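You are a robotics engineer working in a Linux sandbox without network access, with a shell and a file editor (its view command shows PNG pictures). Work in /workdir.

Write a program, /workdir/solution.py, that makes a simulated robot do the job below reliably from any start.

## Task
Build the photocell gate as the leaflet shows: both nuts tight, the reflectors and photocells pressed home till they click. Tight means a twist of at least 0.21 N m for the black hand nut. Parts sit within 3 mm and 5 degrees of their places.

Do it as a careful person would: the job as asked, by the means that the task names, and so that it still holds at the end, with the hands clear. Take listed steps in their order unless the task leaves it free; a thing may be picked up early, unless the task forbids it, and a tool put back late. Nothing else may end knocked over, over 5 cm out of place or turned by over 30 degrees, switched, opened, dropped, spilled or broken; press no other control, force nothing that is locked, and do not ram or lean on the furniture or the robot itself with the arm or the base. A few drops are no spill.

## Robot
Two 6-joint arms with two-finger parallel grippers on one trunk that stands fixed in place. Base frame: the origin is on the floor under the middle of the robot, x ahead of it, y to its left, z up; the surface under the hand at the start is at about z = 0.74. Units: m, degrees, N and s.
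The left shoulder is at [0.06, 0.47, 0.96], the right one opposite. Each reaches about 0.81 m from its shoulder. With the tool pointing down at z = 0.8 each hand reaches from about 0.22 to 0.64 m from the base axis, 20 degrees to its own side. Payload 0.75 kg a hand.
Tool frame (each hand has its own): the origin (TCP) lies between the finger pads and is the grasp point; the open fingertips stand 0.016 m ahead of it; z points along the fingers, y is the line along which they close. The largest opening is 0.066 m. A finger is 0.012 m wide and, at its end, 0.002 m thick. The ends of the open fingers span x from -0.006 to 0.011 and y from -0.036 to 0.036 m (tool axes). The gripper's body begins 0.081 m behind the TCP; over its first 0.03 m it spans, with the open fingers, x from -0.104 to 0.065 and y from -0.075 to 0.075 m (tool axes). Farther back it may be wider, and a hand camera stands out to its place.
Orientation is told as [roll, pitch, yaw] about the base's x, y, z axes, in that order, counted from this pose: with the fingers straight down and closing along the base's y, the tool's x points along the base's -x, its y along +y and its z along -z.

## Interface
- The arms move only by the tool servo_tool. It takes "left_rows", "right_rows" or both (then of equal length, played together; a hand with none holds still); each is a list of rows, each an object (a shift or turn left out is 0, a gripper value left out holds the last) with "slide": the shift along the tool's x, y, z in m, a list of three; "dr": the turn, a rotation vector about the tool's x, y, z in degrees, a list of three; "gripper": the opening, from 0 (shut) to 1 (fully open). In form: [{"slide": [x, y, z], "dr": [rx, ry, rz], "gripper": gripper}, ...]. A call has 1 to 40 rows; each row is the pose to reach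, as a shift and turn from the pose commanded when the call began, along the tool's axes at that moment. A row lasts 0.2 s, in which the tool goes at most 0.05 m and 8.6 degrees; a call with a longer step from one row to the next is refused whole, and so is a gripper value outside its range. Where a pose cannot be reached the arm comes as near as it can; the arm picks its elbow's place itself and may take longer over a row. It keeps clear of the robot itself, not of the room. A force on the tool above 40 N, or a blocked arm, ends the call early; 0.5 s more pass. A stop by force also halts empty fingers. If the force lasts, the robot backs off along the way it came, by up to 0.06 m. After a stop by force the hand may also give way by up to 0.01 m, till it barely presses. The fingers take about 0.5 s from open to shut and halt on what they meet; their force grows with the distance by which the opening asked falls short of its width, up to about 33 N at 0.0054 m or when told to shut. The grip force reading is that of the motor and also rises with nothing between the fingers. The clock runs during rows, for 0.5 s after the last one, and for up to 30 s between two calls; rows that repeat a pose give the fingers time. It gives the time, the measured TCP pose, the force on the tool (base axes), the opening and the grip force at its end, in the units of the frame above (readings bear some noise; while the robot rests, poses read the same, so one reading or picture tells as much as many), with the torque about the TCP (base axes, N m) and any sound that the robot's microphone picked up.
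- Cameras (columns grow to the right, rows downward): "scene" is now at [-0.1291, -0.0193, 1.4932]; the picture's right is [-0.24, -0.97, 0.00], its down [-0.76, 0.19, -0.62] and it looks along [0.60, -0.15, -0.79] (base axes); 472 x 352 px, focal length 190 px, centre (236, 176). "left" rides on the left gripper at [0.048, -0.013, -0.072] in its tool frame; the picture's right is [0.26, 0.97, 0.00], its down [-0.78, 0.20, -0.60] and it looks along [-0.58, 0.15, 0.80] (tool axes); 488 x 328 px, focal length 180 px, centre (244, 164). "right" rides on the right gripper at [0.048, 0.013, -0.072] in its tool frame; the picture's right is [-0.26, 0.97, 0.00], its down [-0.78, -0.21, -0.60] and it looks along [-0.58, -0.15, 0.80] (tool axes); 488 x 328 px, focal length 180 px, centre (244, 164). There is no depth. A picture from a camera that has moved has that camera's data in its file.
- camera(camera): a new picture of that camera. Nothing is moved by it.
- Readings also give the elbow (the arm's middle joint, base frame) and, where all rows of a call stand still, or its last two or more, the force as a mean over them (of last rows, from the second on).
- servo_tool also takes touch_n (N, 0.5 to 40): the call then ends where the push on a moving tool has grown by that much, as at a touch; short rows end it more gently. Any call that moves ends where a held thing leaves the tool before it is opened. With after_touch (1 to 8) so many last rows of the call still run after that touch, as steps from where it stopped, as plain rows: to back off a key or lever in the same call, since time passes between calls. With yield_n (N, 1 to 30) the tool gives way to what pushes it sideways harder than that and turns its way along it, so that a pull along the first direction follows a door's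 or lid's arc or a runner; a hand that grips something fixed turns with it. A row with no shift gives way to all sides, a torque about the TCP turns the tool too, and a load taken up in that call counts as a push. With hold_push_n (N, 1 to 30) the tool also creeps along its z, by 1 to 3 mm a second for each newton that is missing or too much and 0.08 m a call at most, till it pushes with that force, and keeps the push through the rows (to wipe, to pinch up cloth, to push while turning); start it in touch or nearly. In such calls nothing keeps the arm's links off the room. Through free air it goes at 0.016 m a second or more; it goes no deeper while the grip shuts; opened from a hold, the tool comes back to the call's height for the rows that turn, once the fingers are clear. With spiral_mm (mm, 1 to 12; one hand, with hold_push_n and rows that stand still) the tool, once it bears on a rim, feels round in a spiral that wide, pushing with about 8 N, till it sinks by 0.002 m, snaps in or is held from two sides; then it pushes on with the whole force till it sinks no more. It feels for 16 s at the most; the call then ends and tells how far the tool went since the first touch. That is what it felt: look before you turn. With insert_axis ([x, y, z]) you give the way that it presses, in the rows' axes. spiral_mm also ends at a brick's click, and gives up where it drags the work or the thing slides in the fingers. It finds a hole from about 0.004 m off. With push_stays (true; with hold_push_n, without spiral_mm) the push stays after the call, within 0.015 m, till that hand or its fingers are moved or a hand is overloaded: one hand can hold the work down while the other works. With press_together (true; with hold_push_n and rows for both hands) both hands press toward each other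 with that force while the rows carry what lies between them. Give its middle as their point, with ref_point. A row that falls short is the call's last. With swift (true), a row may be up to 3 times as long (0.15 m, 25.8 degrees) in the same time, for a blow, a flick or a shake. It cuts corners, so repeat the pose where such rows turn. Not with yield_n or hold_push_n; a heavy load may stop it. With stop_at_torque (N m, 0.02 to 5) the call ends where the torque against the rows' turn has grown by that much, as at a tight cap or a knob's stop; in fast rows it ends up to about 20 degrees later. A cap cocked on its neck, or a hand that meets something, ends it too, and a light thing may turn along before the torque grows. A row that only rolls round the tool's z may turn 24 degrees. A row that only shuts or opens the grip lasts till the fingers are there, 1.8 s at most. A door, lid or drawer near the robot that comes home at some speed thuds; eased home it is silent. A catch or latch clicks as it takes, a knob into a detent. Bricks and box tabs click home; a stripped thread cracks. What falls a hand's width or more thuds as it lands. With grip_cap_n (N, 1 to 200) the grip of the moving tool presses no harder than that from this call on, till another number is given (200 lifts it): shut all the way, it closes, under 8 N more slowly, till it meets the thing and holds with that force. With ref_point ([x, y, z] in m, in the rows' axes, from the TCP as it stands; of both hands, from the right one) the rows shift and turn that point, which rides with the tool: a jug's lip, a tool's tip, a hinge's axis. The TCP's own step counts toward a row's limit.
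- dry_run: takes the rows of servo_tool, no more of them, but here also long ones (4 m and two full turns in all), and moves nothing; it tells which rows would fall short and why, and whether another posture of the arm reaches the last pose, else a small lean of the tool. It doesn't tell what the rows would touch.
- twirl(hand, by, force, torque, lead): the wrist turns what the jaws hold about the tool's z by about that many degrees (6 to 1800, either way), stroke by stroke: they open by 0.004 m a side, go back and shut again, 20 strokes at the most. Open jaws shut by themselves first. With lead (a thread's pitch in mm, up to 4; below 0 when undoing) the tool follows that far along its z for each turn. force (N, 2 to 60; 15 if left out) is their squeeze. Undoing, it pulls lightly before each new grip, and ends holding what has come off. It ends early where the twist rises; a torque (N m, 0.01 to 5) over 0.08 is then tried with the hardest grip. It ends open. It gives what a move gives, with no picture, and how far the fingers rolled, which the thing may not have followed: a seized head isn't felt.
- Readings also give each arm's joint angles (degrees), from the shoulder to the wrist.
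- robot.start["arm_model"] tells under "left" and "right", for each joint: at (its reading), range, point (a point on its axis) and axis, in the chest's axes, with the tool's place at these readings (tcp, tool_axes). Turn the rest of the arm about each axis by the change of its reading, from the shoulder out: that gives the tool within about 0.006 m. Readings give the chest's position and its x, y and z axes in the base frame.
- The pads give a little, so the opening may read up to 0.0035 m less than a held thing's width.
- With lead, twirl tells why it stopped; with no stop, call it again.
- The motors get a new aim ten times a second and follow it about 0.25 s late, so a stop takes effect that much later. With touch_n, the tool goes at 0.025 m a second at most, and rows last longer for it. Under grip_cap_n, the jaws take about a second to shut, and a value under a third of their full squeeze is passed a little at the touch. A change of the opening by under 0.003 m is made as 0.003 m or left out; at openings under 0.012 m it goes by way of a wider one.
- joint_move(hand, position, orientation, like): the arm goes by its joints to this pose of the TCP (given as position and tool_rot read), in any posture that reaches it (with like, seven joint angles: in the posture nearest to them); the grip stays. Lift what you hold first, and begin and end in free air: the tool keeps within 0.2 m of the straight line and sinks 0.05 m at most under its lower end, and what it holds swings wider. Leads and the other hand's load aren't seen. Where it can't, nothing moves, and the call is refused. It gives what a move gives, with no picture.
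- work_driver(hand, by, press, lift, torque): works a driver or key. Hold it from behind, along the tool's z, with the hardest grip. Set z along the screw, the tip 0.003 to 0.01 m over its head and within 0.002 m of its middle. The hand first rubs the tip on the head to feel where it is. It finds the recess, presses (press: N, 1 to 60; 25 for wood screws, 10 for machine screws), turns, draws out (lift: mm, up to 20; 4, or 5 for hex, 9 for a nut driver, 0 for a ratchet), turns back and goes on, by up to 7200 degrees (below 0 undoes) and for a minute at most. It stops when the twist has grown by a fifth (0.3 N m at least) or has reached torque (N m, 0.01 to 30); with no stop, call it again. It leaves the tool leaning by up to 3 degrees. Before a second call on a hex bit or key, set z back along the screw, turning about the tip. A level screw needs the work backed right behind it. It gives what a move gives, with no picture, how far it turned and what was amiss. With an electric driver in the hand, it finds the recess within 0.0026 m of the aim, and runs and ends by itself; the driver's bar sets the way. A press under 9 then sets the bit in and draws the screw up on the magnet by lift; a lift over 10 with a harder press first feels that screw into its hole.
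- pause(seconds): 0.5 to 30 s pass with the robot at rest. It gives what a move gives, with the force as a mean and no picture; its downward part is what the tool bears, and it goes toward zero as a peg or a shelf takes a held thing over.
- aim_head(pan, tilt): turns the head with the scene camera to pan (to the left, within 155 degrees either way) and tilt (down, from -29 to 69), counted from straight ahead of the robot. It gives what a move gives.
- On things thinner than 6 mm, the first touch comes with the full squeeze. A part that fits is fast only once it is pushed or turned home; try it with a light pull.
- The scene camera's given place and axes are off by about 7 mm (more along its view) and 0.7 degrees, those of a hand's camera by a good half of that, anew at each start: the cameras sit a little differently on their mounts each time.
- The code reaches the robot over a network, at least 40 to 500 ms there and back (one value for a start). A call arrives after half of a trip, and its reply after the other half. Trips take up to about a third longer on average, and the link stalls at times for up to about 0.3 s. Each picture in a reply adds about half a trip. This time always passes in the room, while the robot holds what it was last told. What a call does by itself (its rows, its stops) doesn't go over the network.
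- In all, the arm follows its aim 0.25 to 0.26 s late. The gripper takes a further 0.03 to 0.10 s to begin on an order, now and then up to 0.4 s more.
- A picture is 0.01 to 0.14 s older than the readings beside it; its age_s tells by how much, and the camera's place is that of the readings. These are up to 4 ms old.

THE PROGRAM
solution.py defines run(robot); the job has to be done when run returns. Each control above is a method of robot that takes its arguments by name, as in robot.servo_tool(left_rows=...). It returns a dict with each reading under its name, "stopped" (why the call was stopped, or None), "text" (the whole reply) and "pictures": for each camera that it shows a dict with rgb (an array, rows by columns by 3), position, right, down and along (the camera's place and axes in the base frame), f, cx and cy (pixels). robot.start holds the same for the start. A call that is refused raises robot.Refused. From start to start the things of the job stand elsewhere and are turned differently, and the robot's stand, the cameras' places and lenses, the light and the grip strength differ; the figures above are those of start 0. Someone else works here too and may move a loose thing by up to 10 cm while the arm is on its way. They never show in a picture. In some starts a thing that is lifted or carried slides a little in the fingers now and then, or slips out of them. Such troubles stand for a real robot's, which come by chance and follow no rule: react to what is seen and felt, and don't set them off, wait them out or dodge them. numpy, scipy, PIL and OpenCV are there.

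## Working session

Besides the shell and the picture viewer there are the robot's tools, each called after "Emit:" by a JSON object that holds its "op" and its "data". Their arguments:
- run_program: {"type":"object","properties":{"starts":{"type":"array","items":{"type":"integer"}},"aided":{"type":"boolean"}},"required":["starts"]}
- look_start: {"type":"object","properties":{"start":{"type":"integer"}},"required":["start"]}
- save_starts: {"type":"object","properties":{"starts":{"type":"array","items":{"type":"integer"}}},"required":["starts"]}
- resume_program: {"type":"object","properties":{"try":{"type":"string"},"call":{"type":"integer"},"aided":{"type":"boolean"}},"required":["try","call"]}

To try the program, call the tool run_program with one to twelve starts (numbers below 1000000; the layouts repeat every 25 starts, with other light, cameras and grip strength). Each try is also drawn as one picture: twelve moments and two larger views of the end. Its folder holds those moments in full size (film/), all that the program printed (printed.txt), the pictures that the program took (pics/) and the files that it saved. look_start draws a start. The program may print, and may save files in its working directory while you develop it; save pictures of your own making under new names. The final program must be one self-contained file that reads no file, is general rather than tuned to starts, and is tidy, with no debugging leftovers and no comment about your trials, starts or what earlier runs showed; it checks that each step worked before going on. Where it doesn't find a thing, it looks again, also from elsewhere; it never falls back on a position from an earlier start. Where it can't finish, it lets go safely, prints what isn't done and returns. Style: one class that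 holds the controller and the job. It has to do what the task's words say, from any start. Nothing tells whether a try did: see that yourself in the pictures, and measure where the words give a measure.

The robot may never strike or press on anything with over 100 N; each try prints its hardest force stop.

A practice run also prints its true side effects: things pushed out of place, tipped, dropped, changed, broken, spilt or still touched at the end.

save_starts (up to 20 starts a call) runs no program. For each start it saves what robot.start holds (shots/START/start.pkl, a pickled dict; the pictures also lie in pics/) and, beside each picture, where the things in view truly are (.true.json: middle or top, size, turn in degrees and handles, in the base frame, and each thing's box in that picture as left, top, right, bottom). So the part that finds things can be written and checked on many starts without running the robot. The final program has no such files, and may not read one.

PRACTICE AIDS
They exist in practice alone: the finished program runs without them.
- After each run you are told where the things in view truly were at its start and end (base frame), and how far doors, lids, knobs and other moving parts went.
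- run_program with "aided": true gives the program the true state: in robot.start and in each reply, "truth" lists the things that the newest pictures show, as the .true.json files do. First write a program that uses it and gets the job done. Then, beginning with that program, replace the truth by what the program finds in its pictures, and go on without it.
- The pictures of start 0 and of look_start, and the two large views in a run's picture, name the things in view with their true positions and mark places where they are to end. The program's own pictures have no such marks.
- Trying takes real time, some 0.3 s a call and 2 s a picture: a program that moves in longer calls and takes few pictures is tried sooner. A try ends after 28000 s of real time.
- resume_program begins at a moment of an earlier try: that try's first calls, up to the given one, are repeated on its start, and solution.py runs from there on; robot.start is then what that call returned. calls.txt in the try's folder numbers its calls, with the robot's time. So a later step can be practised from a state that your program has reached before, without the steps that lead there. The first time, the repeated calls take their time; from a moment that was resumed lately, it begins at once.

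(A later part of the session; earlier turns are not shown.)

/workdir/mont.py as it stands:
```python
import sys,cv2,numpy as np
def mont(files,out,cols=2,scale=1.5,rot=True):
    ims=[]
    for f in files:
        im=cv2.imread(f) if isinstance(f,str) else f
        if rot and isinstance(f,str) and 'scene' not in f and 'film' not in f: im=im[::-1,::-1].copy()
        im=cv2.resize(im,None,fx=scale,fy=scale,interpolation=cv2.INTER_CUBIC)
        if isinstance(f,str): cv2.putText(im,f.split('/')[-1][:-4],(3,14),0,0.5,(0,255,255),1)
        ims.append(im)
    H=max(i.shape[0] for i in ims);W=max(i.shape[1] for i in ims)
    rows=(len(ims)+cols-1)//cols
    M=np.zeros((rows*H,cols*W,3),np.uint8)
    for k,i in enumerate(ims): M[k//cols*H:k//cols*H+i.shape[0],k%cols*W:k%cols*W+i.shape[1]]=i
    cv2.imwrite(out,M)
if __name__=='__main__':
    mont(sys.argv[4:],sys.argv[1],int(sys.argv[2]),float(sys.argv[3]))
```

View /tmp/m.png

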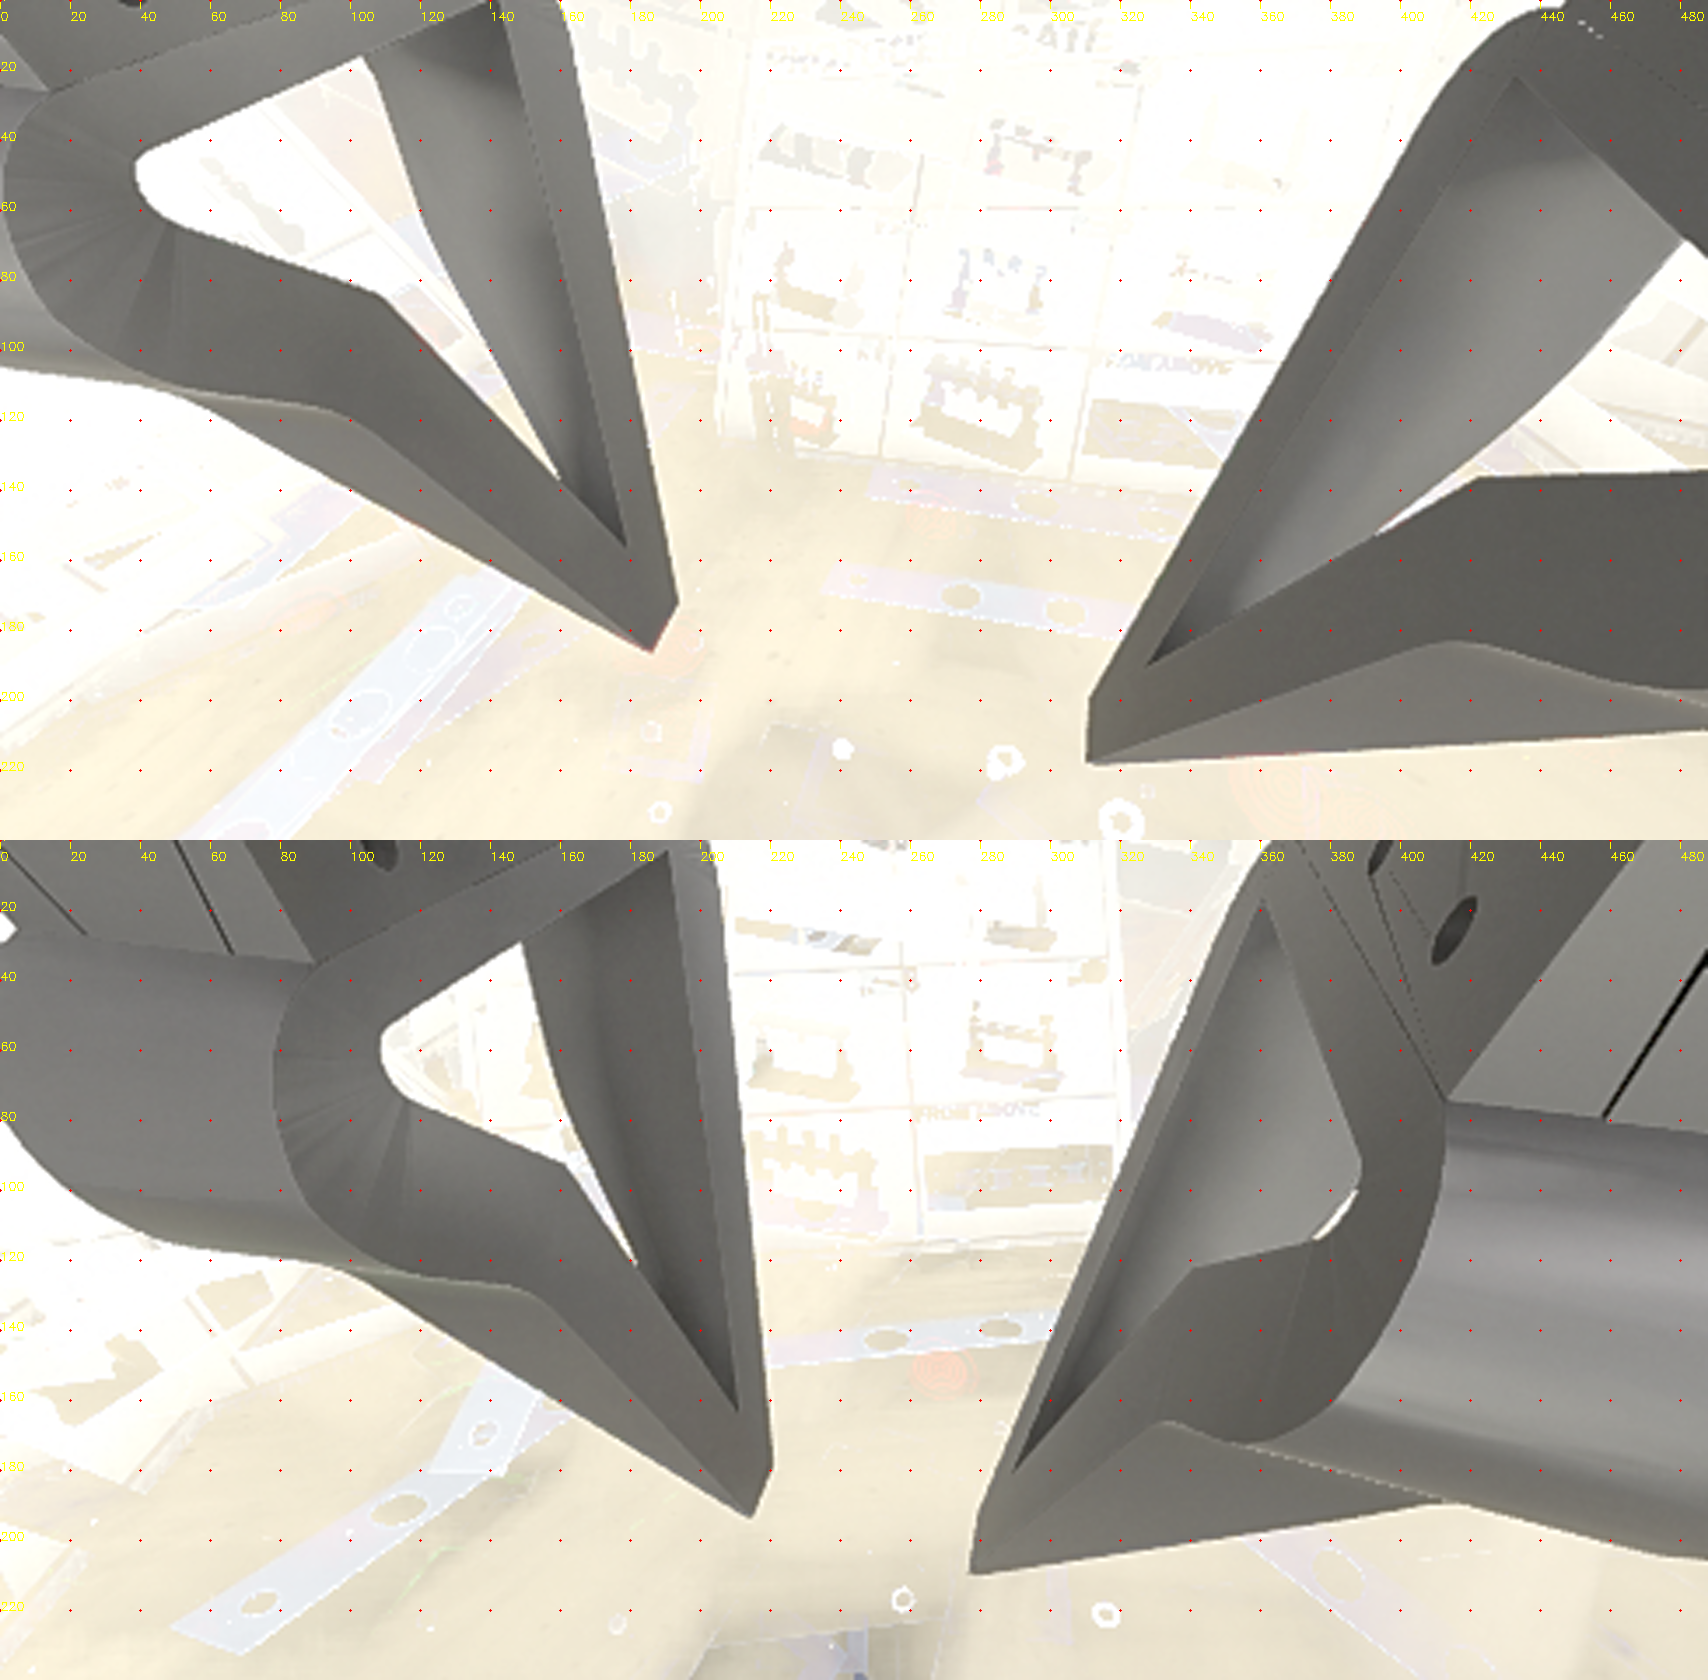

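View /tmp/m2.png

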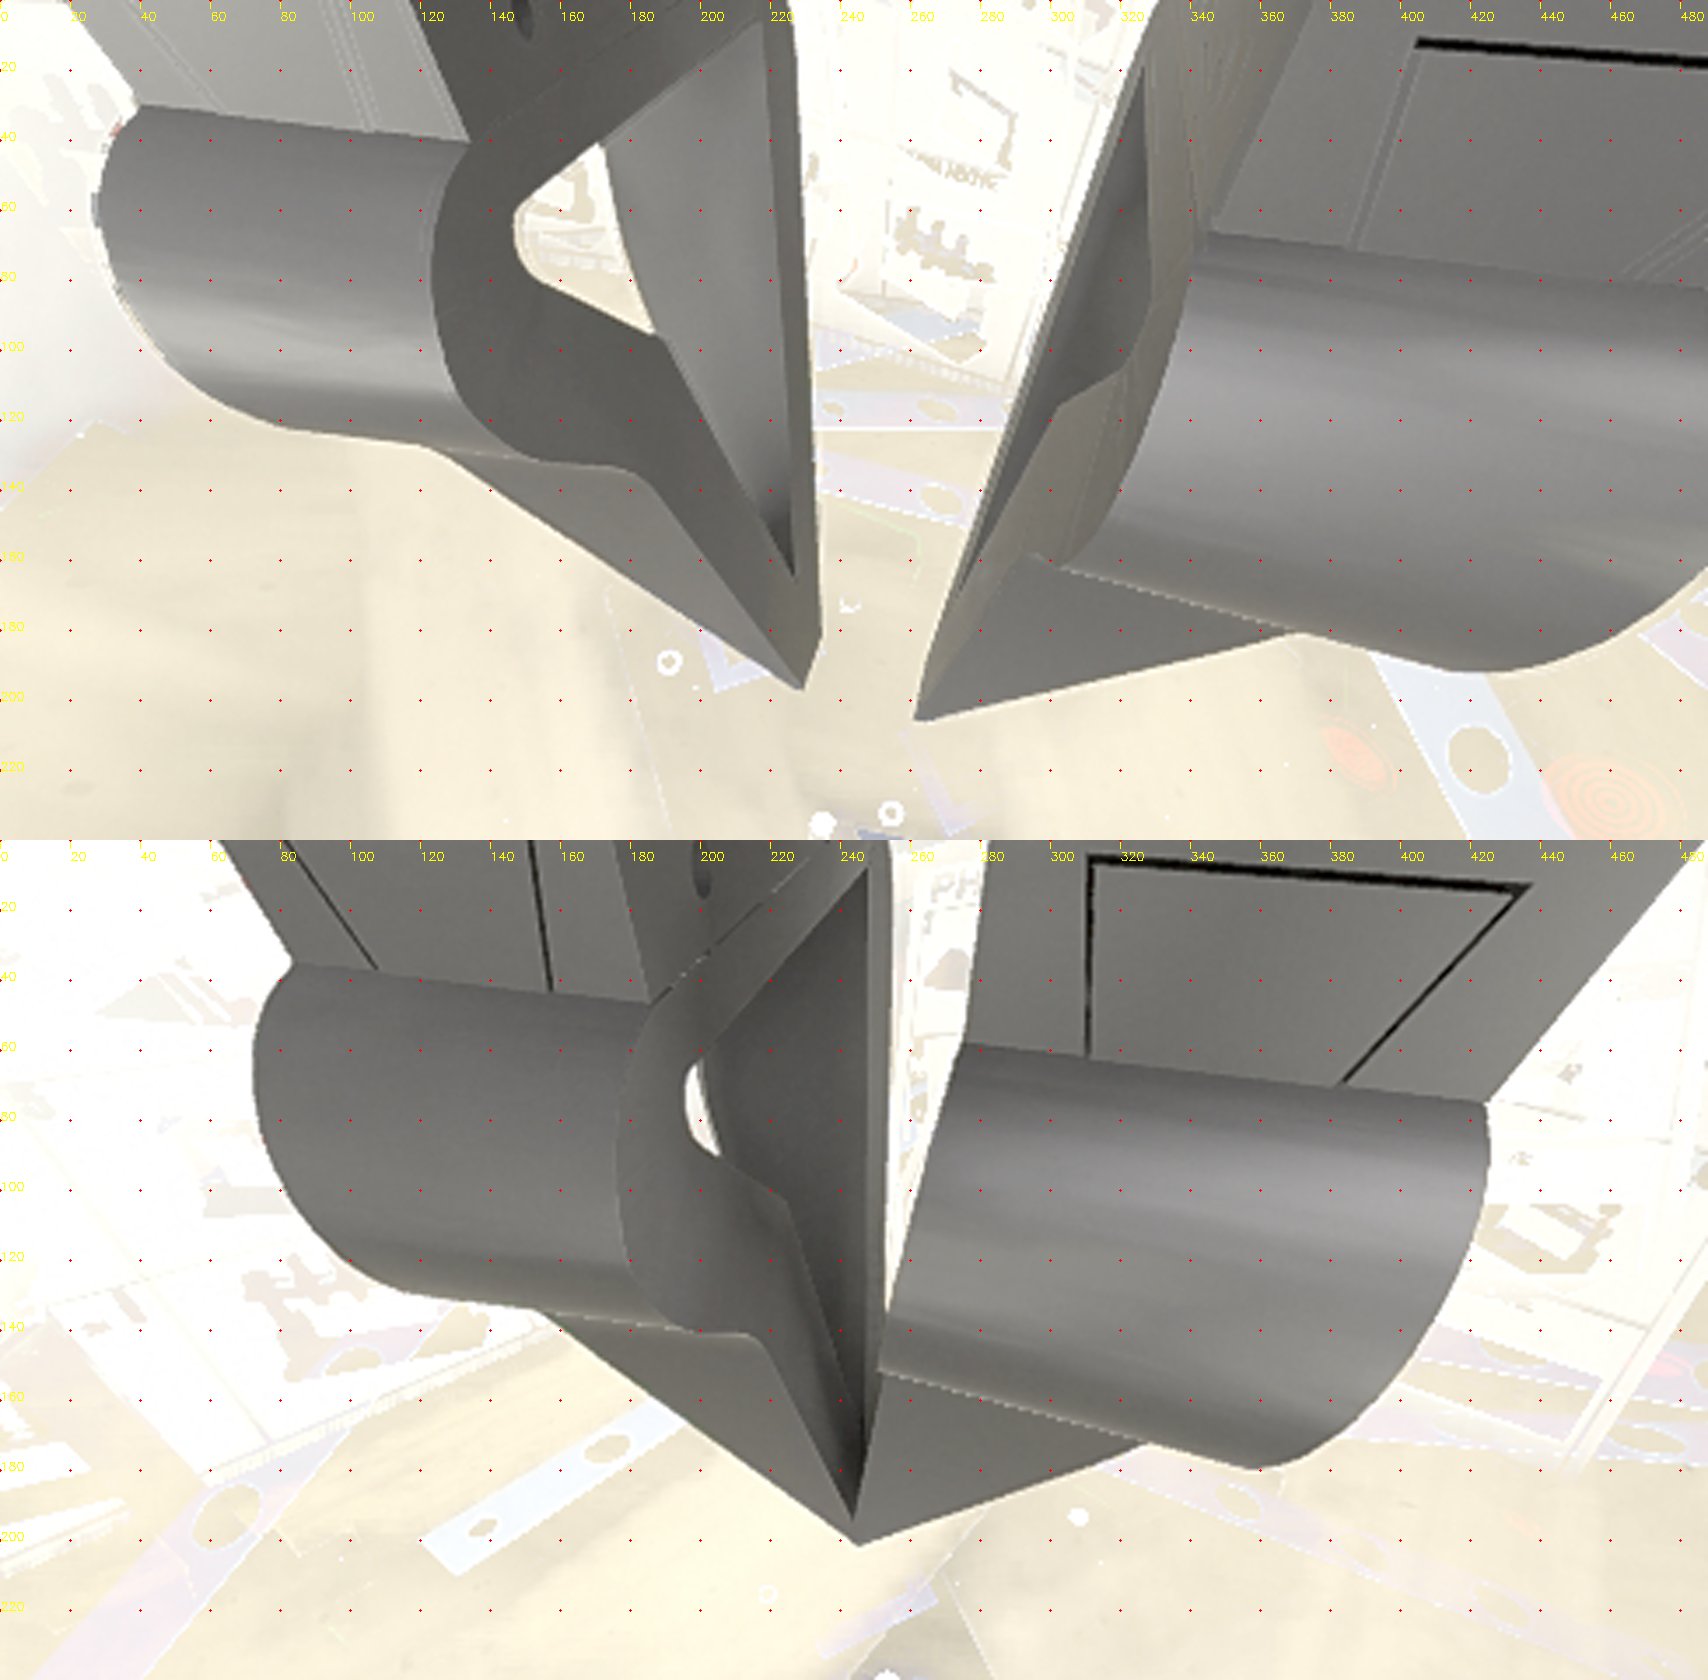

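```bash
cd /workdir; cat > an3.py <<'E'
import numpy as np
from scipy.optimize import least_squares
from scipy.spatial.transform import Rotation as Rot
np.set_printoptions(linewidth=200,suppress=True,precision=2)
C=np.array([[0.2565,0.9665,0],[-0.7752,0.2057,-0.5973],[-0.5773,0.1532,0.802]]).T
W=[.0661,.033,.0171,0]
obs={'tipn':[(1,0,654,653),(1,1,753,677),(1,2,804,690),(1,3,859,705),(-1,0,1087,766),(-1,1,970,733),(-1,2,915,720)],
'tipf':[(1,0,679,602),(1,1,772,625),(1,2,822,635),(-1,0,1089,697),(-1,1,980,672)],
'kneeo':[(1,0,178,395),(1,1,340,430),(1,2,430,448),(1,3,535,470),(-1,1,1450,663),(-1,2,1303,632),(-1,3,1150,603)],
'kneei':[(1,0,340,413),(1,1,525,448),(1,2,630,468),(1,3,755,496),(-1,0,1455,641),(-1,1,1165,580),(-1,2,1030,550)],
'rti':[(1,0,50,93),(1,1,317,123),(1,2,470,143),(1,3,650,162),(-1,1,1447,260),(-1,2,1208,230),(-1,3,962,203)],
'rto':[(1,2,138,104),(1,3,293,122),(-1,3,1487,261)],
'apex':[(1,0,627,548),(1,1,739,573),(1,2,795,577),(-1,0,1148,665),(-1,1,1015,630)],
'wfar':[(-1,0,1517,77),(-1,1,1263,58),(-1,2,1142,68),(1,1,668,10)],
'wknee':[(1,0,380,292),(1,1,565,323),(1,2,660,333),(1,3,785,360),(-1,0,1478,478),(-1,1,1192,428),(-1,2,1058,405)],
'wround':[(1,0,136,170),(1,1,381,205),(1,2,514,225),(1,3,685,250),(-1,1,1362,330)],
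'rlowo':[(1,2,280,428),(1,3,410,453),(-1,2,1440,665),(-1,3,1240,625),(1,1,170,403)],
'rlowi':[(1,0,190,392),(1,1,400,432),(1,2,540,460),(1,3,700,490),(-1,1,1245,600),(-1,2,1070,568),(-1,3,878,530)],
'rmido':[(1,2,93,205),(1,3,253,225),(-1,3,1480,380)],
'rmid2o':[(1,2,150,345),(1,3,305,365),(-1,3,1400,540)],
}
N=list(obs)
def res(v):
    c=np.array([0.048,v[0],-0.072]); R=C@Rot.from_rotvec(v[1:4]).as_matrix(); r=list(v[1:4]/0.007*0.3)
    for i,n in enumerate(N):
        P=v[4+3*i:7+3*i]
        for s,k,x,y in obs[n]:
            q=R.T@(np.array([P[0],s*(P[1]+W[k]/2),P[2]])-c)
            r+=[180.2*q[0]/q[2]+(x/3.5-244),180.2*q[1]/q[2]+(y/3.5-164)]
    return np.array(r)
v=np.r_[-0.013,0,0,0,np.tile([0,0,-0.01],len(N))]
o=least_squares(res,v,loss='soft_l1',f_scale=0.5,x_scale=0.01);v=o.x
print(v[0],np.degrees(v[1:4]));k=3
for i,n in enumerate(N):
    print(n,v[4+3*i:7+3*i]*1e3,o.fun[k:k+2*len(obs[n])]);k+=2*len(obs[n])
E
python3 an3.py
```

```text
-0.008962695079530444 [ 0.07 -0.34 -0.02]
tipn [ 9.07 -0.04 14.15] [ 0.27 -0.49 -0.22 -0.67 -0.   -0.46 -0.13 -0.05 -0.31  1.41 -0.08  0.21 -0.26  0.3 ]
tipf [-0.79 -0.02 13.83] [ 0.05 -0.16 -0.78  0.12 -0.13 -0.16 -0.69 -0.09 -0.06  0.06]
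kneeo [ 21.84  21.62 -39.72] [ 3.82 -0.51 -0.04 -0.76 -0.27 -0.92  0.34 -0.64  0.23  1.06  0.04  0.75 -1.5   1.08]
kneei [ 20.95   5.11 -40.85] [ 0.45 -0.07 -2.66 -1.22 -1.75 -1.29  0.9   0.12 -1.58  1.24  0.86  0.79 -0.44 -0.36]
rti [ 21.31   7.   -60.89] [ 2.73  0.7  -0.6  -0.29 -0.07  0.25  0.7  -0.4   0.83  0.28  0.28 -0.16 -4.34  0.01]
rto [ 21.73  24.59 -61.07] [-0.64  0.42  0.95  0.44  0.15 -0.89]
apex [ 2.75  1.9  -4.05] [-0.03  0.09 -0.22  0.19 -0.35 -2.2  -1.02  0.74 -0.03 -0.73]
wfar [-13.87   6.2  -57.97] [-0.7  -0.64  1.14 -0.05 -0.47  5.46 -0.74 -0.19]
wknee [ 12.3    5.25 -45.64] [ 0.62 -0.3  -1.65 -0.49 -3.11 -2.33  0.15  0.05 -1.04  1.07  0.48  0.45 -1.34 -0.14]
wround [ 20.25   6.9  -56.95] [ 0.81  0.05 -1.66 -0.09 -2.44  0.2   1.39  1.04  0.07 -3.35]
rlowo [ 28.39  22.35 -47.22] [-0.17  0.34  1.13  0.09 -0.4  -0.31  0.63  0.25 -0.39 -0.37]
rlowi [ 27.14   5.95 -47.43] [ 1.62  0.98 -4.83 -0.93 -0.02 -0.    5.14  0.43  1.57 -0.13  0.5   0.55 -5.71 -0.54]
rmido [ 26.26  24.94 -58.46] [-1.12  1.11  1.74  0.36  0.18 -8.4 ]
rmid2o [ 28.21  26.01 -52.27] [-2.17  1.76  3.87  0.29  0.21 -9.2 ]
```

```bash
mkdir -p /workdir/src; cd /workdir; cat > vis0.py <<'E'
import numpy as np, cv2
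from types import SimpleNamespace as NS
from scipy.spatial import ConvexHull
from scipy.spatial.transform import Rotation as Rot
from kin import *
def pose(p=(0,0,0),R=np.eye(3)):
    T=np.eye(4);T[:3,:3]=R;T[:3,3]=p;return T
def inv(T): return pose(-T[:3,:3].T@T[:3,3],T[:3,:3].T)
def app(T,P): return np.asarray(P)@T[:3,:3].T+T[:3,3]
def tw(v): return pose(v[:3],Rot.from_rotvec(v[3:]).as_matrix())
def untw(T): return np.r_[T[:3,3],Rot.from_matrix(T[:3,:3]).as_rotvec()]
def box(a,b,x=0,y=0): return np.array([[a,b],[-a,b],[-a,-b],[a,-b]])/2+[x,y]
def disc(d,x=0,y=0,n=24,ph=0):
    t=np.arange(n)*2*np.pi/n+ph; return np.c_[np.cos(t),np.sin(t)]*d/2+[x,y]
def shape(prisms,rims=(),step=0.002):
    S=[];planes=[]
    def line(a,b,n1,n2,always,tag):
        L=np.linalg.norm(b-a);n=max(1,int(round(L/step+0.013)))
        for k in range(n): S.append(np.r_[a+(b-a)*(k+.5)/n,(b-a)/L,n1,n2,L/n,always,tag])
    up=np.array([0,0,1.])
    def walls(poly):
        d=np.roll(poly,-1,0)-poly;n=np.c_[d[:,1],-d[:,0],0*d[:,0]];return n/np.linalg.norm(n,axis=1)[:,None]
    for t,(poly,z0,z1,top) in enumerate(prisms):
        n=walls(poly)
        planes.append(np.vstack([np.c_[n,-(n[:,:2]*poly).sum(1)],[0,0,1,-z1],[0,0,-1,z0]]))
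        for i in range(len(poly)):
            a,b=poly[i],poly[(i+1)%len(poly)]
            line(np.r_[a,z1],np.r_[b,z1],up,n[i],top,t); line(np.r_[a,z0],np.r_[b,z0],-up,n[i],0,t); line(np.r_[a,z0],np.r_[a,z1],n[i-1],n[i],0,t)
    for t,(poly,z) in enumerate(rims):
        n=walls(poly)
        for i in range(len(poly)): line(np.r_[poly[i],z],np.r_[poly[(i+1)%len(poly)],z],up,-n[i],1,100+t)
    S=np.array(S)
    return NS(P=S[:,:3],T=S[:,3:6],A=S[:,6:9],B=S[:,9:12],L=S[:,12],always=S[:,13]>0,tag=S[:,14].astype(int),planes=planes)
def hidden(eye,P,planes,grow=0.,skip=0.0):
    """segments eye->P against convex solids, all in the solids' frame"""
    out=np.zeros(len(P),bool);D=P-eye;L=np.linalg.norm(D,axis=1)
    for pl in planes:
        e=pl[:,:3]@eye+pl[:,3]-grow; d=D@pl[:,:3].T
        d=np.where(np.abs(d)<1e-12,1e-12,d);t=-e/d
        t0=np.where(d<0,t,0).max(1);t1=np.where(d>0,t,np.inf).min(1)
        out|=(t0<np.minimum(t1,1-skip/L))
    return out
def proj(f,Q): return np.c_[f*Q[:,0]/Q[:,2]+243.5,f*Q[:,1]/Q[:,2]+163.5]
def samples(sh,T,f,occ=()):
    """T: shape in camera frame"""
    eye=inv(T)[:3,3];V=eye-sh.P;V/=np.linalg.norm(V,axis=1)[:,None]
    a=(sh.A*V).sum(1);b=(sh.B*V).sum(1)
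    i=np.flatnonzero((a*b<0)|(sh.always&(a>0.1)))
    Q=app(T,sh.P[i]);ok=Q[:,2]>0.02;i=i[ok];Q=Q[ok]
    uv=proj(f,Q);ok=(uv>3).all(1)&(uv<[484,324]).all(1);i=i[ok];Q=Q[ok];uv=uv[ok]
    ok=~hidden(eye,sh.P[i]+1e-4*(sh.A[i]+sh.B[i])+2e-4*sh.A[i]*sh.always[i,None],sh.planes,-1e-4)
    for planes,To,grow in occ:
        Ti=inv(To);ok&=~hidden(Ti[:3,3],app(Ti,Q),planes,grow)
    i=i[ok];Q=Q[ok];uv=uv[ok]
    t=(proj(f,Q+1e-4*sh.T[i]@T[:3,:3].T)-uv)/1e-4;l=np.linalg.norm(t,axis=1)+1e-9
    n=np.c_[t[:,1],-t[:,0]]/l[:,None]
    o=np.where(sh.always[i,None],sh.B[i],sh.A[i]+sh.B[i])
    o=proj(f,Q+1e-4*o@T[:3,:3].T)-uv
    n*=np.sign((n*o).sum(1))[:,None]
    return NS(i=i,uv=uv,n=n,w=np.minimum(l*sh.L[i]/3,1))
def profiles(img,uv,n,s):
    m=(uv[:,None]+n[:,None]*s[None,:,None]).astype(np.float32)
    return cv2.remap(img,m[...,0],m[...,1],cv2.INTER_LINEAR,borderMode=cv2.BORDER_REPLICATE)
def match(img,uv,n,r):
    s=np.arange(-r-2,r+2.01,0.5);p=profiles(img,uv,n,s)
    g=np.linalg.norm(p[:,4:]-p[:,:-4],axis=2);s=s[2:-2]
    pk=(g[:,1:-1]>=g[:,:-2])&(g[:,1:-1]>g[:,2:])
    sc=pk*g[:,1:-1]/(g[:,1:-1]+30)*np.exp(-0.5*(s[1:-1]/r)**2)
    k=sc.argmax(1)+1;j=np.arange(len(k));a,b,c=g[j,k-1],g[j,k],g[j,k+1]
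    d=s[k]+0.25*(a-c)/np.minimum(a-2*b+c,-1e-6)
    return d,np.where(sc.max(1)>0,b*b/(b*b+25**2),0)
FD=np.array([0.,0,0])
def finger(w):
    A=np.array([[9.1,0,14.2],[-0.8,0,13.9],[9.1,1,14.2],[-0.8,1,13.9],[21.5,5,-41],[21.8,21.6,-39.7],[-17,0,-60],[-17,25,-60],[21,6,-61],[21,25,-61]])*1e-3
    B=np.array([[x,y,z] for x,z in [(22,-40),(27,-45),(29,-51),(27,-58),(22,-61),(22,-85),(-20,-85),(-17,-58)] for y in(5,25.5)])*1e-3
    return [ConvexHull((H+FD+[0,w/2,0])*[1,s,1]).equations for H in (A,B) for s in(1,-1)]
CAMR={'left':np.array([[0.2565,0.9665,0],[-0.7752,0.2057,-0.5973],[-0.5773,0.1532,0.802]]).T,'right':np.array([[-0.2565,0.9665,0],[-0.7752,-0.2057,-0.5973],[-0.5773,-0.1532,0.802]]).T}
for h in CAMR: CAMR[h]=Rot.from_matrix(CAMR[h]).as_matrix()
CAM={'left':pose([0.048,-0.013,-0.072],CAMR['left']),'right':pose([0.048,0.013,-0.072],CAMR['right'])}
def campose(p): return pose(p['position'],Rot.from_matrix(np.c_[p['right'],p['down'],p['along']]).as_matrix())
def draw(img,S,scale=3):
    m=cv2.resize(img[...,::-1].astype(np.uint8),None,fx=scale,fy=scale,interpolation=cv2.INTER_CUBIC)
    for uv,col in S:
        for u in uv: cv2.circle(m,(int(round((u[0]+.5)*scale*16-8)),int(round((u[1]+.5)*scale*16-8))),12,col,-1,cv2.LINE_AA,4)
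    return m[::-1,::-1].copy()
E
cat > an4.py <<'E'
from vis0 import *
import pickle
from scipy.optimize import least_squares
np.set_printoptions(linewidth=200,suppress=True,precision=2)
# hand-eye from the fingers in all saved starts
def flines(w,g):
    tn,tf,ko,fb=g.reshape(4,3)
    S=[]
    for s in(1,-1):
        for a,b,n,ins in((tn,tf,5,ko),(tn,ko,30,fb),(tf,fb,30,ko)):
            t=np.linspace(0.2,0.8,n) if n==5 else np.linspace(0.04,0.85,n)
            for k in t: S.append(np.r_[(a+(b-a)*k+[0,w/2,0])*[1,s,1],(b-a)*[1,s,1],(ins-a)*[1,s,1]])
    return np.array(S)
G0=np.array([[9.07,0,14.15],[-0.79,0,13.83],[21.84,21.62,-39.72],[-17,0,-58]]).ravel()*1e-3
def fproj(h,x,w,g):
    T=inv(CAM[h]@pose(R=Rot.from_rotvec(x[3:]).as_matrix())+np.pad(x[:3,None],((0,1),(3,0))));S=flines(w,g);uv=proj(180.2,app(T,S[:,:3]))
    t=proj(180.2,app(T,S[:,:3]+1e-3*S[:,3:6]))-uv;n=np.c_[t[:,1],-t[:,0]];n/=np.linalg.norm(n,axis=1)[:,None]
    n*=-np.sign(((proj(180.2,app(T,S[:,:3]+1e-3*S[:,6:]))-uv)*n).sum(1))[:,None]
    return uv,n
def fmatch(img,uv,n,r):
    s=np.arange(-r-2,r+2.01,0.5);p=profiles(img,uv,n,s).mean(2)
    g=p[:,4:]-p[:,:-4];s=s[2:-2]
    sc=g[:,1:-1]/(p[:,1:-5]+20)*(g[:,1:-1]>=g[:,:-2])*(g[:,1:-1]>g[:,2:])*np.exp(-0.5*(s[1:-1]/r)**2)
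    k=sc.argmax(1)+1;j=np.arange(len(k));a,b,c=g[j,k-1],g[j,k],g[j,k+1]
    ok=(uv>3).all(1)&(uv<[484,324]).all(1)
    return s[k]+0.25*(a-c)/np.minimum(a-2*b+c,-1e-6),np.clip(b/40,0,1)*ok*(sc.max(1)>0)
def fit(h,views,g):
    x=np.zeros(6)
    for r in(40,25,12,6,3,2):
        M=[]
        for img,w in views:
            uv,n=fproj(h,x,w,g);d,wt=fmatch(img,uv,n,r);M.append((w,uv+n*d[:,None],n,wt))
        f=lambda x:np.concatenate([((fproj(h,x,w,g)[0]-t)*n).sum(1)*wt for w,t,n,wt in M]+[x[:3]/0.004*.5,x[3:]/0.005*.5])
        o=least_squares(f,x,loss='cauchy',f_scale=max(0.5,r/5),x_scale=0.01);x=o.x
    return x,M,o.fun
if __name__=='__main__':
    D=[]
    for s in range(40):
        d=pickle.load(open(f'shots/{s}/start.pkl','rb'))
        for h in('left','right'): D.append((h,[(d['pictures'][h]['rgb'].astype(np.float32),0.0661)]))
    L=[e for e in pickle.load(open('runs/006_start15/log.pkl','rb')) if 'pic' in e and e['tag']=='far']
    for h in('left','right'): D.append((h,[(e['pic']['rgb'].astype(np.float32),e['state'][h+'_gripper_width']) for e in L if e['cam']==h and e['state'][h+'_gripper_width']>0.01][:12]))
    g=G0.copy()
    for it in range(3):
        F=[fit(h,v,g) for h,v in D]
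        X=np.array([f[0] for f in F]);print('mean',X[:80].mean(0)*1e3,'L',X[:80:2].mean(0)*1e3,'sd',X[:80].std(0)*1e3,'res',np.sort([np.median(abs(f[2])) for f in F])[[0,20,40,60,76,78,79,80,81]])
        from scipy.sparse import lil_matrix
        def res(v):
            g=v[:12];r=[(g-G0)/0.01]
            for k,((h,_),f) in enumerate(zip(D,F)):
                x=v[12+6*k:18+6*k]
                r+=[((fproj(h,x,w,g)[0]-t)*n).sum(1)*wt for w,t,n,wt in f[1]]+[x[:3]/0.004*.5,x[3:]/0.005*.5]
            return np.concatenate(r)
        sp=lil_matrix((12+sum(len(f[2]) for f in F),12+6*len(F)));sp[:,:12]=1;i=12
        for k,f in enumerate(F): sp[i:i+len(f[2]),12+6*k:18+6*k]=1;i+=len(f[2])
        v=np.r_[g,X.ravel()];m=X[:80,:3].mean(0)*[1,0,1]
        v[:12]-=np.tile(m,4);v[12:]-=np.tile(np.r_[m,0,0,0],len(F))
        o=least_squares(res,v,loss='cauchy',f_scale=0.5,x_scale=0.01,jac_sparsity=sp,max_nfev=15);g=o.x[:12];print(g*1e3)
    print(X*1e3)
E
time python3 an4.py
```

```text
mean [ 0.16 -0.92  0.4   3.82  8.58 -1.  ] L [  0.3   -0.24   1.02 -10.87  11.62  -7.18] sd [ 3.1   3.97  4.21 34.45 37.64 22.21] res [0.1  0.15 0.17 0.2  0.26 0.27 0.28 0.31 0.34]
[  8.95  -0.24  13.98  -0.9   -0.08  13.53  21.57  21.67 -40.11 -17.2    0.14 -58.4 ]
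mean [ 0.16 -0.68 -0.07  4.12  6.11  0.34] L [  0.41   0.17   0.57 -10.6    7.    -4.83] sd [ 2.9   3.59  3.87 31.93 33.4  18.22] res [0.1  0.13 0.16 0.2  0.26 0.27 0.28 0.29 0.35]
[  8.87  -0.4   14.15  -1.03  -0.17  13.69  21.33  21.71 -40.07 -17.34   0.26 -58.32]
mean [ 0.02 -0.81 -0.04  3.36  7.58 -0.91] L [ 0.01 -0.06  0.38 -8.39  8.52 -8.1 ] sd [ 3.05  3.46  3.92 26.78 31.04 21.94] res [0.09 0.13 0.16 0.19 0.27 0.28 0.3  0.33 0.4 ]
[  8.91  -0.49  14.29  -1.03  -0.28  13.82  21.23  21.75 -40.09 -17.33   0.4  -58.28]
[[   0.07   -1.84    2.55  -19.45   -1.03   -4.93]
 [   3.09   -0.56   -3.6   -11.63  -14.03   -0.41]
 [  -7.27    9.09    6.73   -8.94  -36.45  -15.5 ]
 [  -2.07   -6.72    0.62   44.46    0.21    3.18]
 [  -3.62   -7.11   -5.64   28.96   47.07  -67.86]
 [   2.22   -2.77    4.22  -20.44  -21.52   -5.61]
 [   3.42   -2.29   -0.04  -14.58   10.3     0.62]
 [  -5.75   -4.27    6.05    1.28   50.76   17.65]
 [   2.09   -2.63    1.69  -11.19   11.69    3.42]
 [  -1.74   -7.47   -1.08   -0.66   51.8     7.59]
 [   0.49   -3.91    0.28  -18.48    5.85   -2.12]
 [  -4.26    5.24   -5.18   11.26  -88.13   88.44]
 [  -3.32    6.62   -0.23    2.38  -52.65  -11.18]
 [   2.55    1.84   -3.6   -12.97    1.46   -5.14]
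 [   2.82    7.46    1.13    0.68  -68.54   -5.68]
 [  -7.65    5.72  -11.1    42.19  -48.07   68.07]
 [   0.18   -1.02    5.82  -15.2     2.95   -6.67]
 [   3.61    2.53    2.64   -9.44   -1.63   -5.19]
 [  -7.82   -9.59   -8.62   35.12   94.51 -107.72]
 [   0.9     0.81   -2.24   -7.94   -4.92   -7.76]
 [   1.43    1.76   -1.33  -21.38   23.23    3.64]
 [   1.66    1.11   -2.88   -6.57  -15.37   -0.48]
 [  -7.03   -0.71   -5.35   49.83   46.06  -51.82]
 [   5.89    1.19   -0.63  -14.39  -16.81    1.07]
 [  -0.45    0.51    2.05  -17.08   14.79   -3.28]
 [   1.87    0.05    1.9    -9.72  -15.58    2.25]
 [   1.44   -3.12   -1.04   -1.42   67.93  -48.75]
 [  -2.36    0.01   -7.87   52.23   23.55    5.73]
 [   4.56   -1.51    2.82  -19.52   20.85    2.74]
 [   0.64   -2.54    3.55  -17.48   -9.9    -2.48]
 [  -0.8     1.25    1.2    -8.03   20.83   -5.41]
 [   1.51    2.26    2.64   -7.32  -14.62    9.23]
 [   3.12   -0.09   -5.15  -16.56   27.07   -2.72]
 [  -0.01   -1.72    0.44   59.26   47.04   -5.9 ]
 [   1.87   -2.83    1.6    -9.92    9.37   -6.6 ]
 [  -3.97   -5.39   -4.18   56.87   15.85    1.74]
 [   2.55   -0.15    1.01   -6.44   12.38    8.83]
 [   1.05   -7.9     6.38   12.     48.49    7.24]
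 [   3.62    6.61   -3.03   14.15  -57.36   -7.99]
 [  -1.48   -2.66   -5.46   57.54   24.72    1.62]
 [   2.97   -2.17   -6.42   -7.66   10.68   -5.93]
 [  -0.52    0.02    1.66  -10.72  -12.25    2.39]
 [   3.09    1.68   -2.93  -13.06    5.14    8.07]
 [  -0.04    0.74   -0.7   -12.4    -7.55   -2.81]
 [  -2.44   -0.78   -2.21  -20.37    4.25   -2.51]
 [  -0.76   -2.59   -0.29   45.6    39.64   -5.76]
 [  -0.39   -1.89   -0.69  -17.59   10.12   -8.11]
 [  -0.17   -0.61    0.09  -17.04  -12.13    6.82]
 [   4.44   -1.63    1.94  -11.11   13.49   -4.62]
 [   0.07   -5.54    1.32    5.31   48.93   13.94]
 [  -2.04    1.66    4.97  -19.38    5.19   -7.28]
 [  -0.16   -5.63   -3.     59.83   60.2   -15.59]
 [  -3.18    0.85   -0.5   -18.09   14.39    9.93]
 [   1.54   -1.18    5.17  -11.01  -14.59   -1.11]
 [   0.29    5.14    0.11   15.12  -65.38   -8.36]
 [  -0.68    0.34   -2.28   62.6    10.29   18.79]
 [   1.92   -0.32    4.18  -19.03    7.11   -2.89]
 [  -2.77   -2.19   -0.23   49.96   21.32    6.65]
 [  -3.11   -1.14    5.59  -16.69    6.91   -1.79]
 [  -0.58   -1.12    3.93   -7.24  -10.76    3.12]
 [  -1.2    -1.21    1.03  -19.94   13.95    7.76]
 [  -3.92   -2.43   -5.8    61.57  -19.11   28.14]
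 [   2.24    1.52   -3.33  -12.92   22.66   -1.63]
 [   3.2     0.87    3.54   -6.34   -0.6    -4.81]
 [  -0.69   -1.6     1.58  -13.53    4.87    6.43]
 [  -2.04   -5.67   -2.23   64.51   -9.32    8.2 ]
 [   3.51    2.07   -3.66  -15.76   27.96    1.54]
 [   5.52   -6.76   -4.44   13.23   62.69    6.94]
 [   2.39   -1.87    1.28   -7.32   11.08    6.07]
 [  -0.78   -3.51    1.8    21.96   54.58   24.35]
 [  -0.4     0.      6.95  -15.61    7.7     5.02]
 [   5.25    1.83    2.24   -8.27   -4.15    2.11]
 [   1.7     0.44   -3.17  -17.58   20.5     0.96]
 [   2.98   -0.3     0.08  -16.03  -10.35   -0.26]
 [  -0.56   -0.39    1.47  -13.96    9.6     2.52]
 [  -4.4    -3.84    6.49   44.63   43.36  -14.83]
 [  -3.64    2.53    7.89  -12.44    9.98   -1.49]
 [   2.47   -3.02   -5.88   56.36   13.59    1.67]
 [  -2.05   -1.61    4.82  -21.57    1.82    1.27]
 [   1.71   -0.87   -0.54  -10.7    -1.6    -7.51]
 [  -0.13    9.04    1.57    1.18  -57.64  -12.17]
 [   2.45   -2.15    2.44   -6.14   30.17   11.66]]
real	6m17.357s
user	6m19.145s
sys	0m0.428s
```

```bash
cd /workdir; cat > an5.py <<'E'
from an4 import *
from mont import mont
g=np.array([8.91,-0.3,14.29,-1.03,-0.28,13.82,21.23,21.75,-40.09,-17.33,0.4,-58.28])*1e-3
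ims=[]
for s,h in [(0,'left'),(1,'left'),(1,'right'),(2,'left'),(3,'right'),(9,'left')]:
    d=pickle.load(open(f'shots/{s}/start.pkl','rb'));img=d['pictures'][h]['rgb'].astype(np.float32)
    x,M,r=fit(h,[(img,0.0661)],g);print(x*1e3)
    ims.append(draw(255*(img/255)**.6,[(fproj(h,x,.0661,g)[0],(0,0,255)),(fproj(h,x*0,.0661,g)[0],(255,0,0))],1.8))
mont(ims,'/tmp/m.png',2,1)
E
time python3 an5.py
```

```text
[  0.1   -1.48   1.89 -14.57  -6.46  -6.1 ]
[ -7.55   8.46   6.86  -7.05 -28.06 -13.1 ]
[-1.43 -6.96  1.6  34.91  4.22  1.78]
[ -3.64  -6.88  -5.94  31.41  44.16 -68.78]
[-7.1  -3.03  4.9  19.84 30.16 11.48]
[  1.35  -1.02  -0.39 -16.48   5.91  -0.42]
real	0m5.797s
user	0m5.713s
sys	0m0.131s
```

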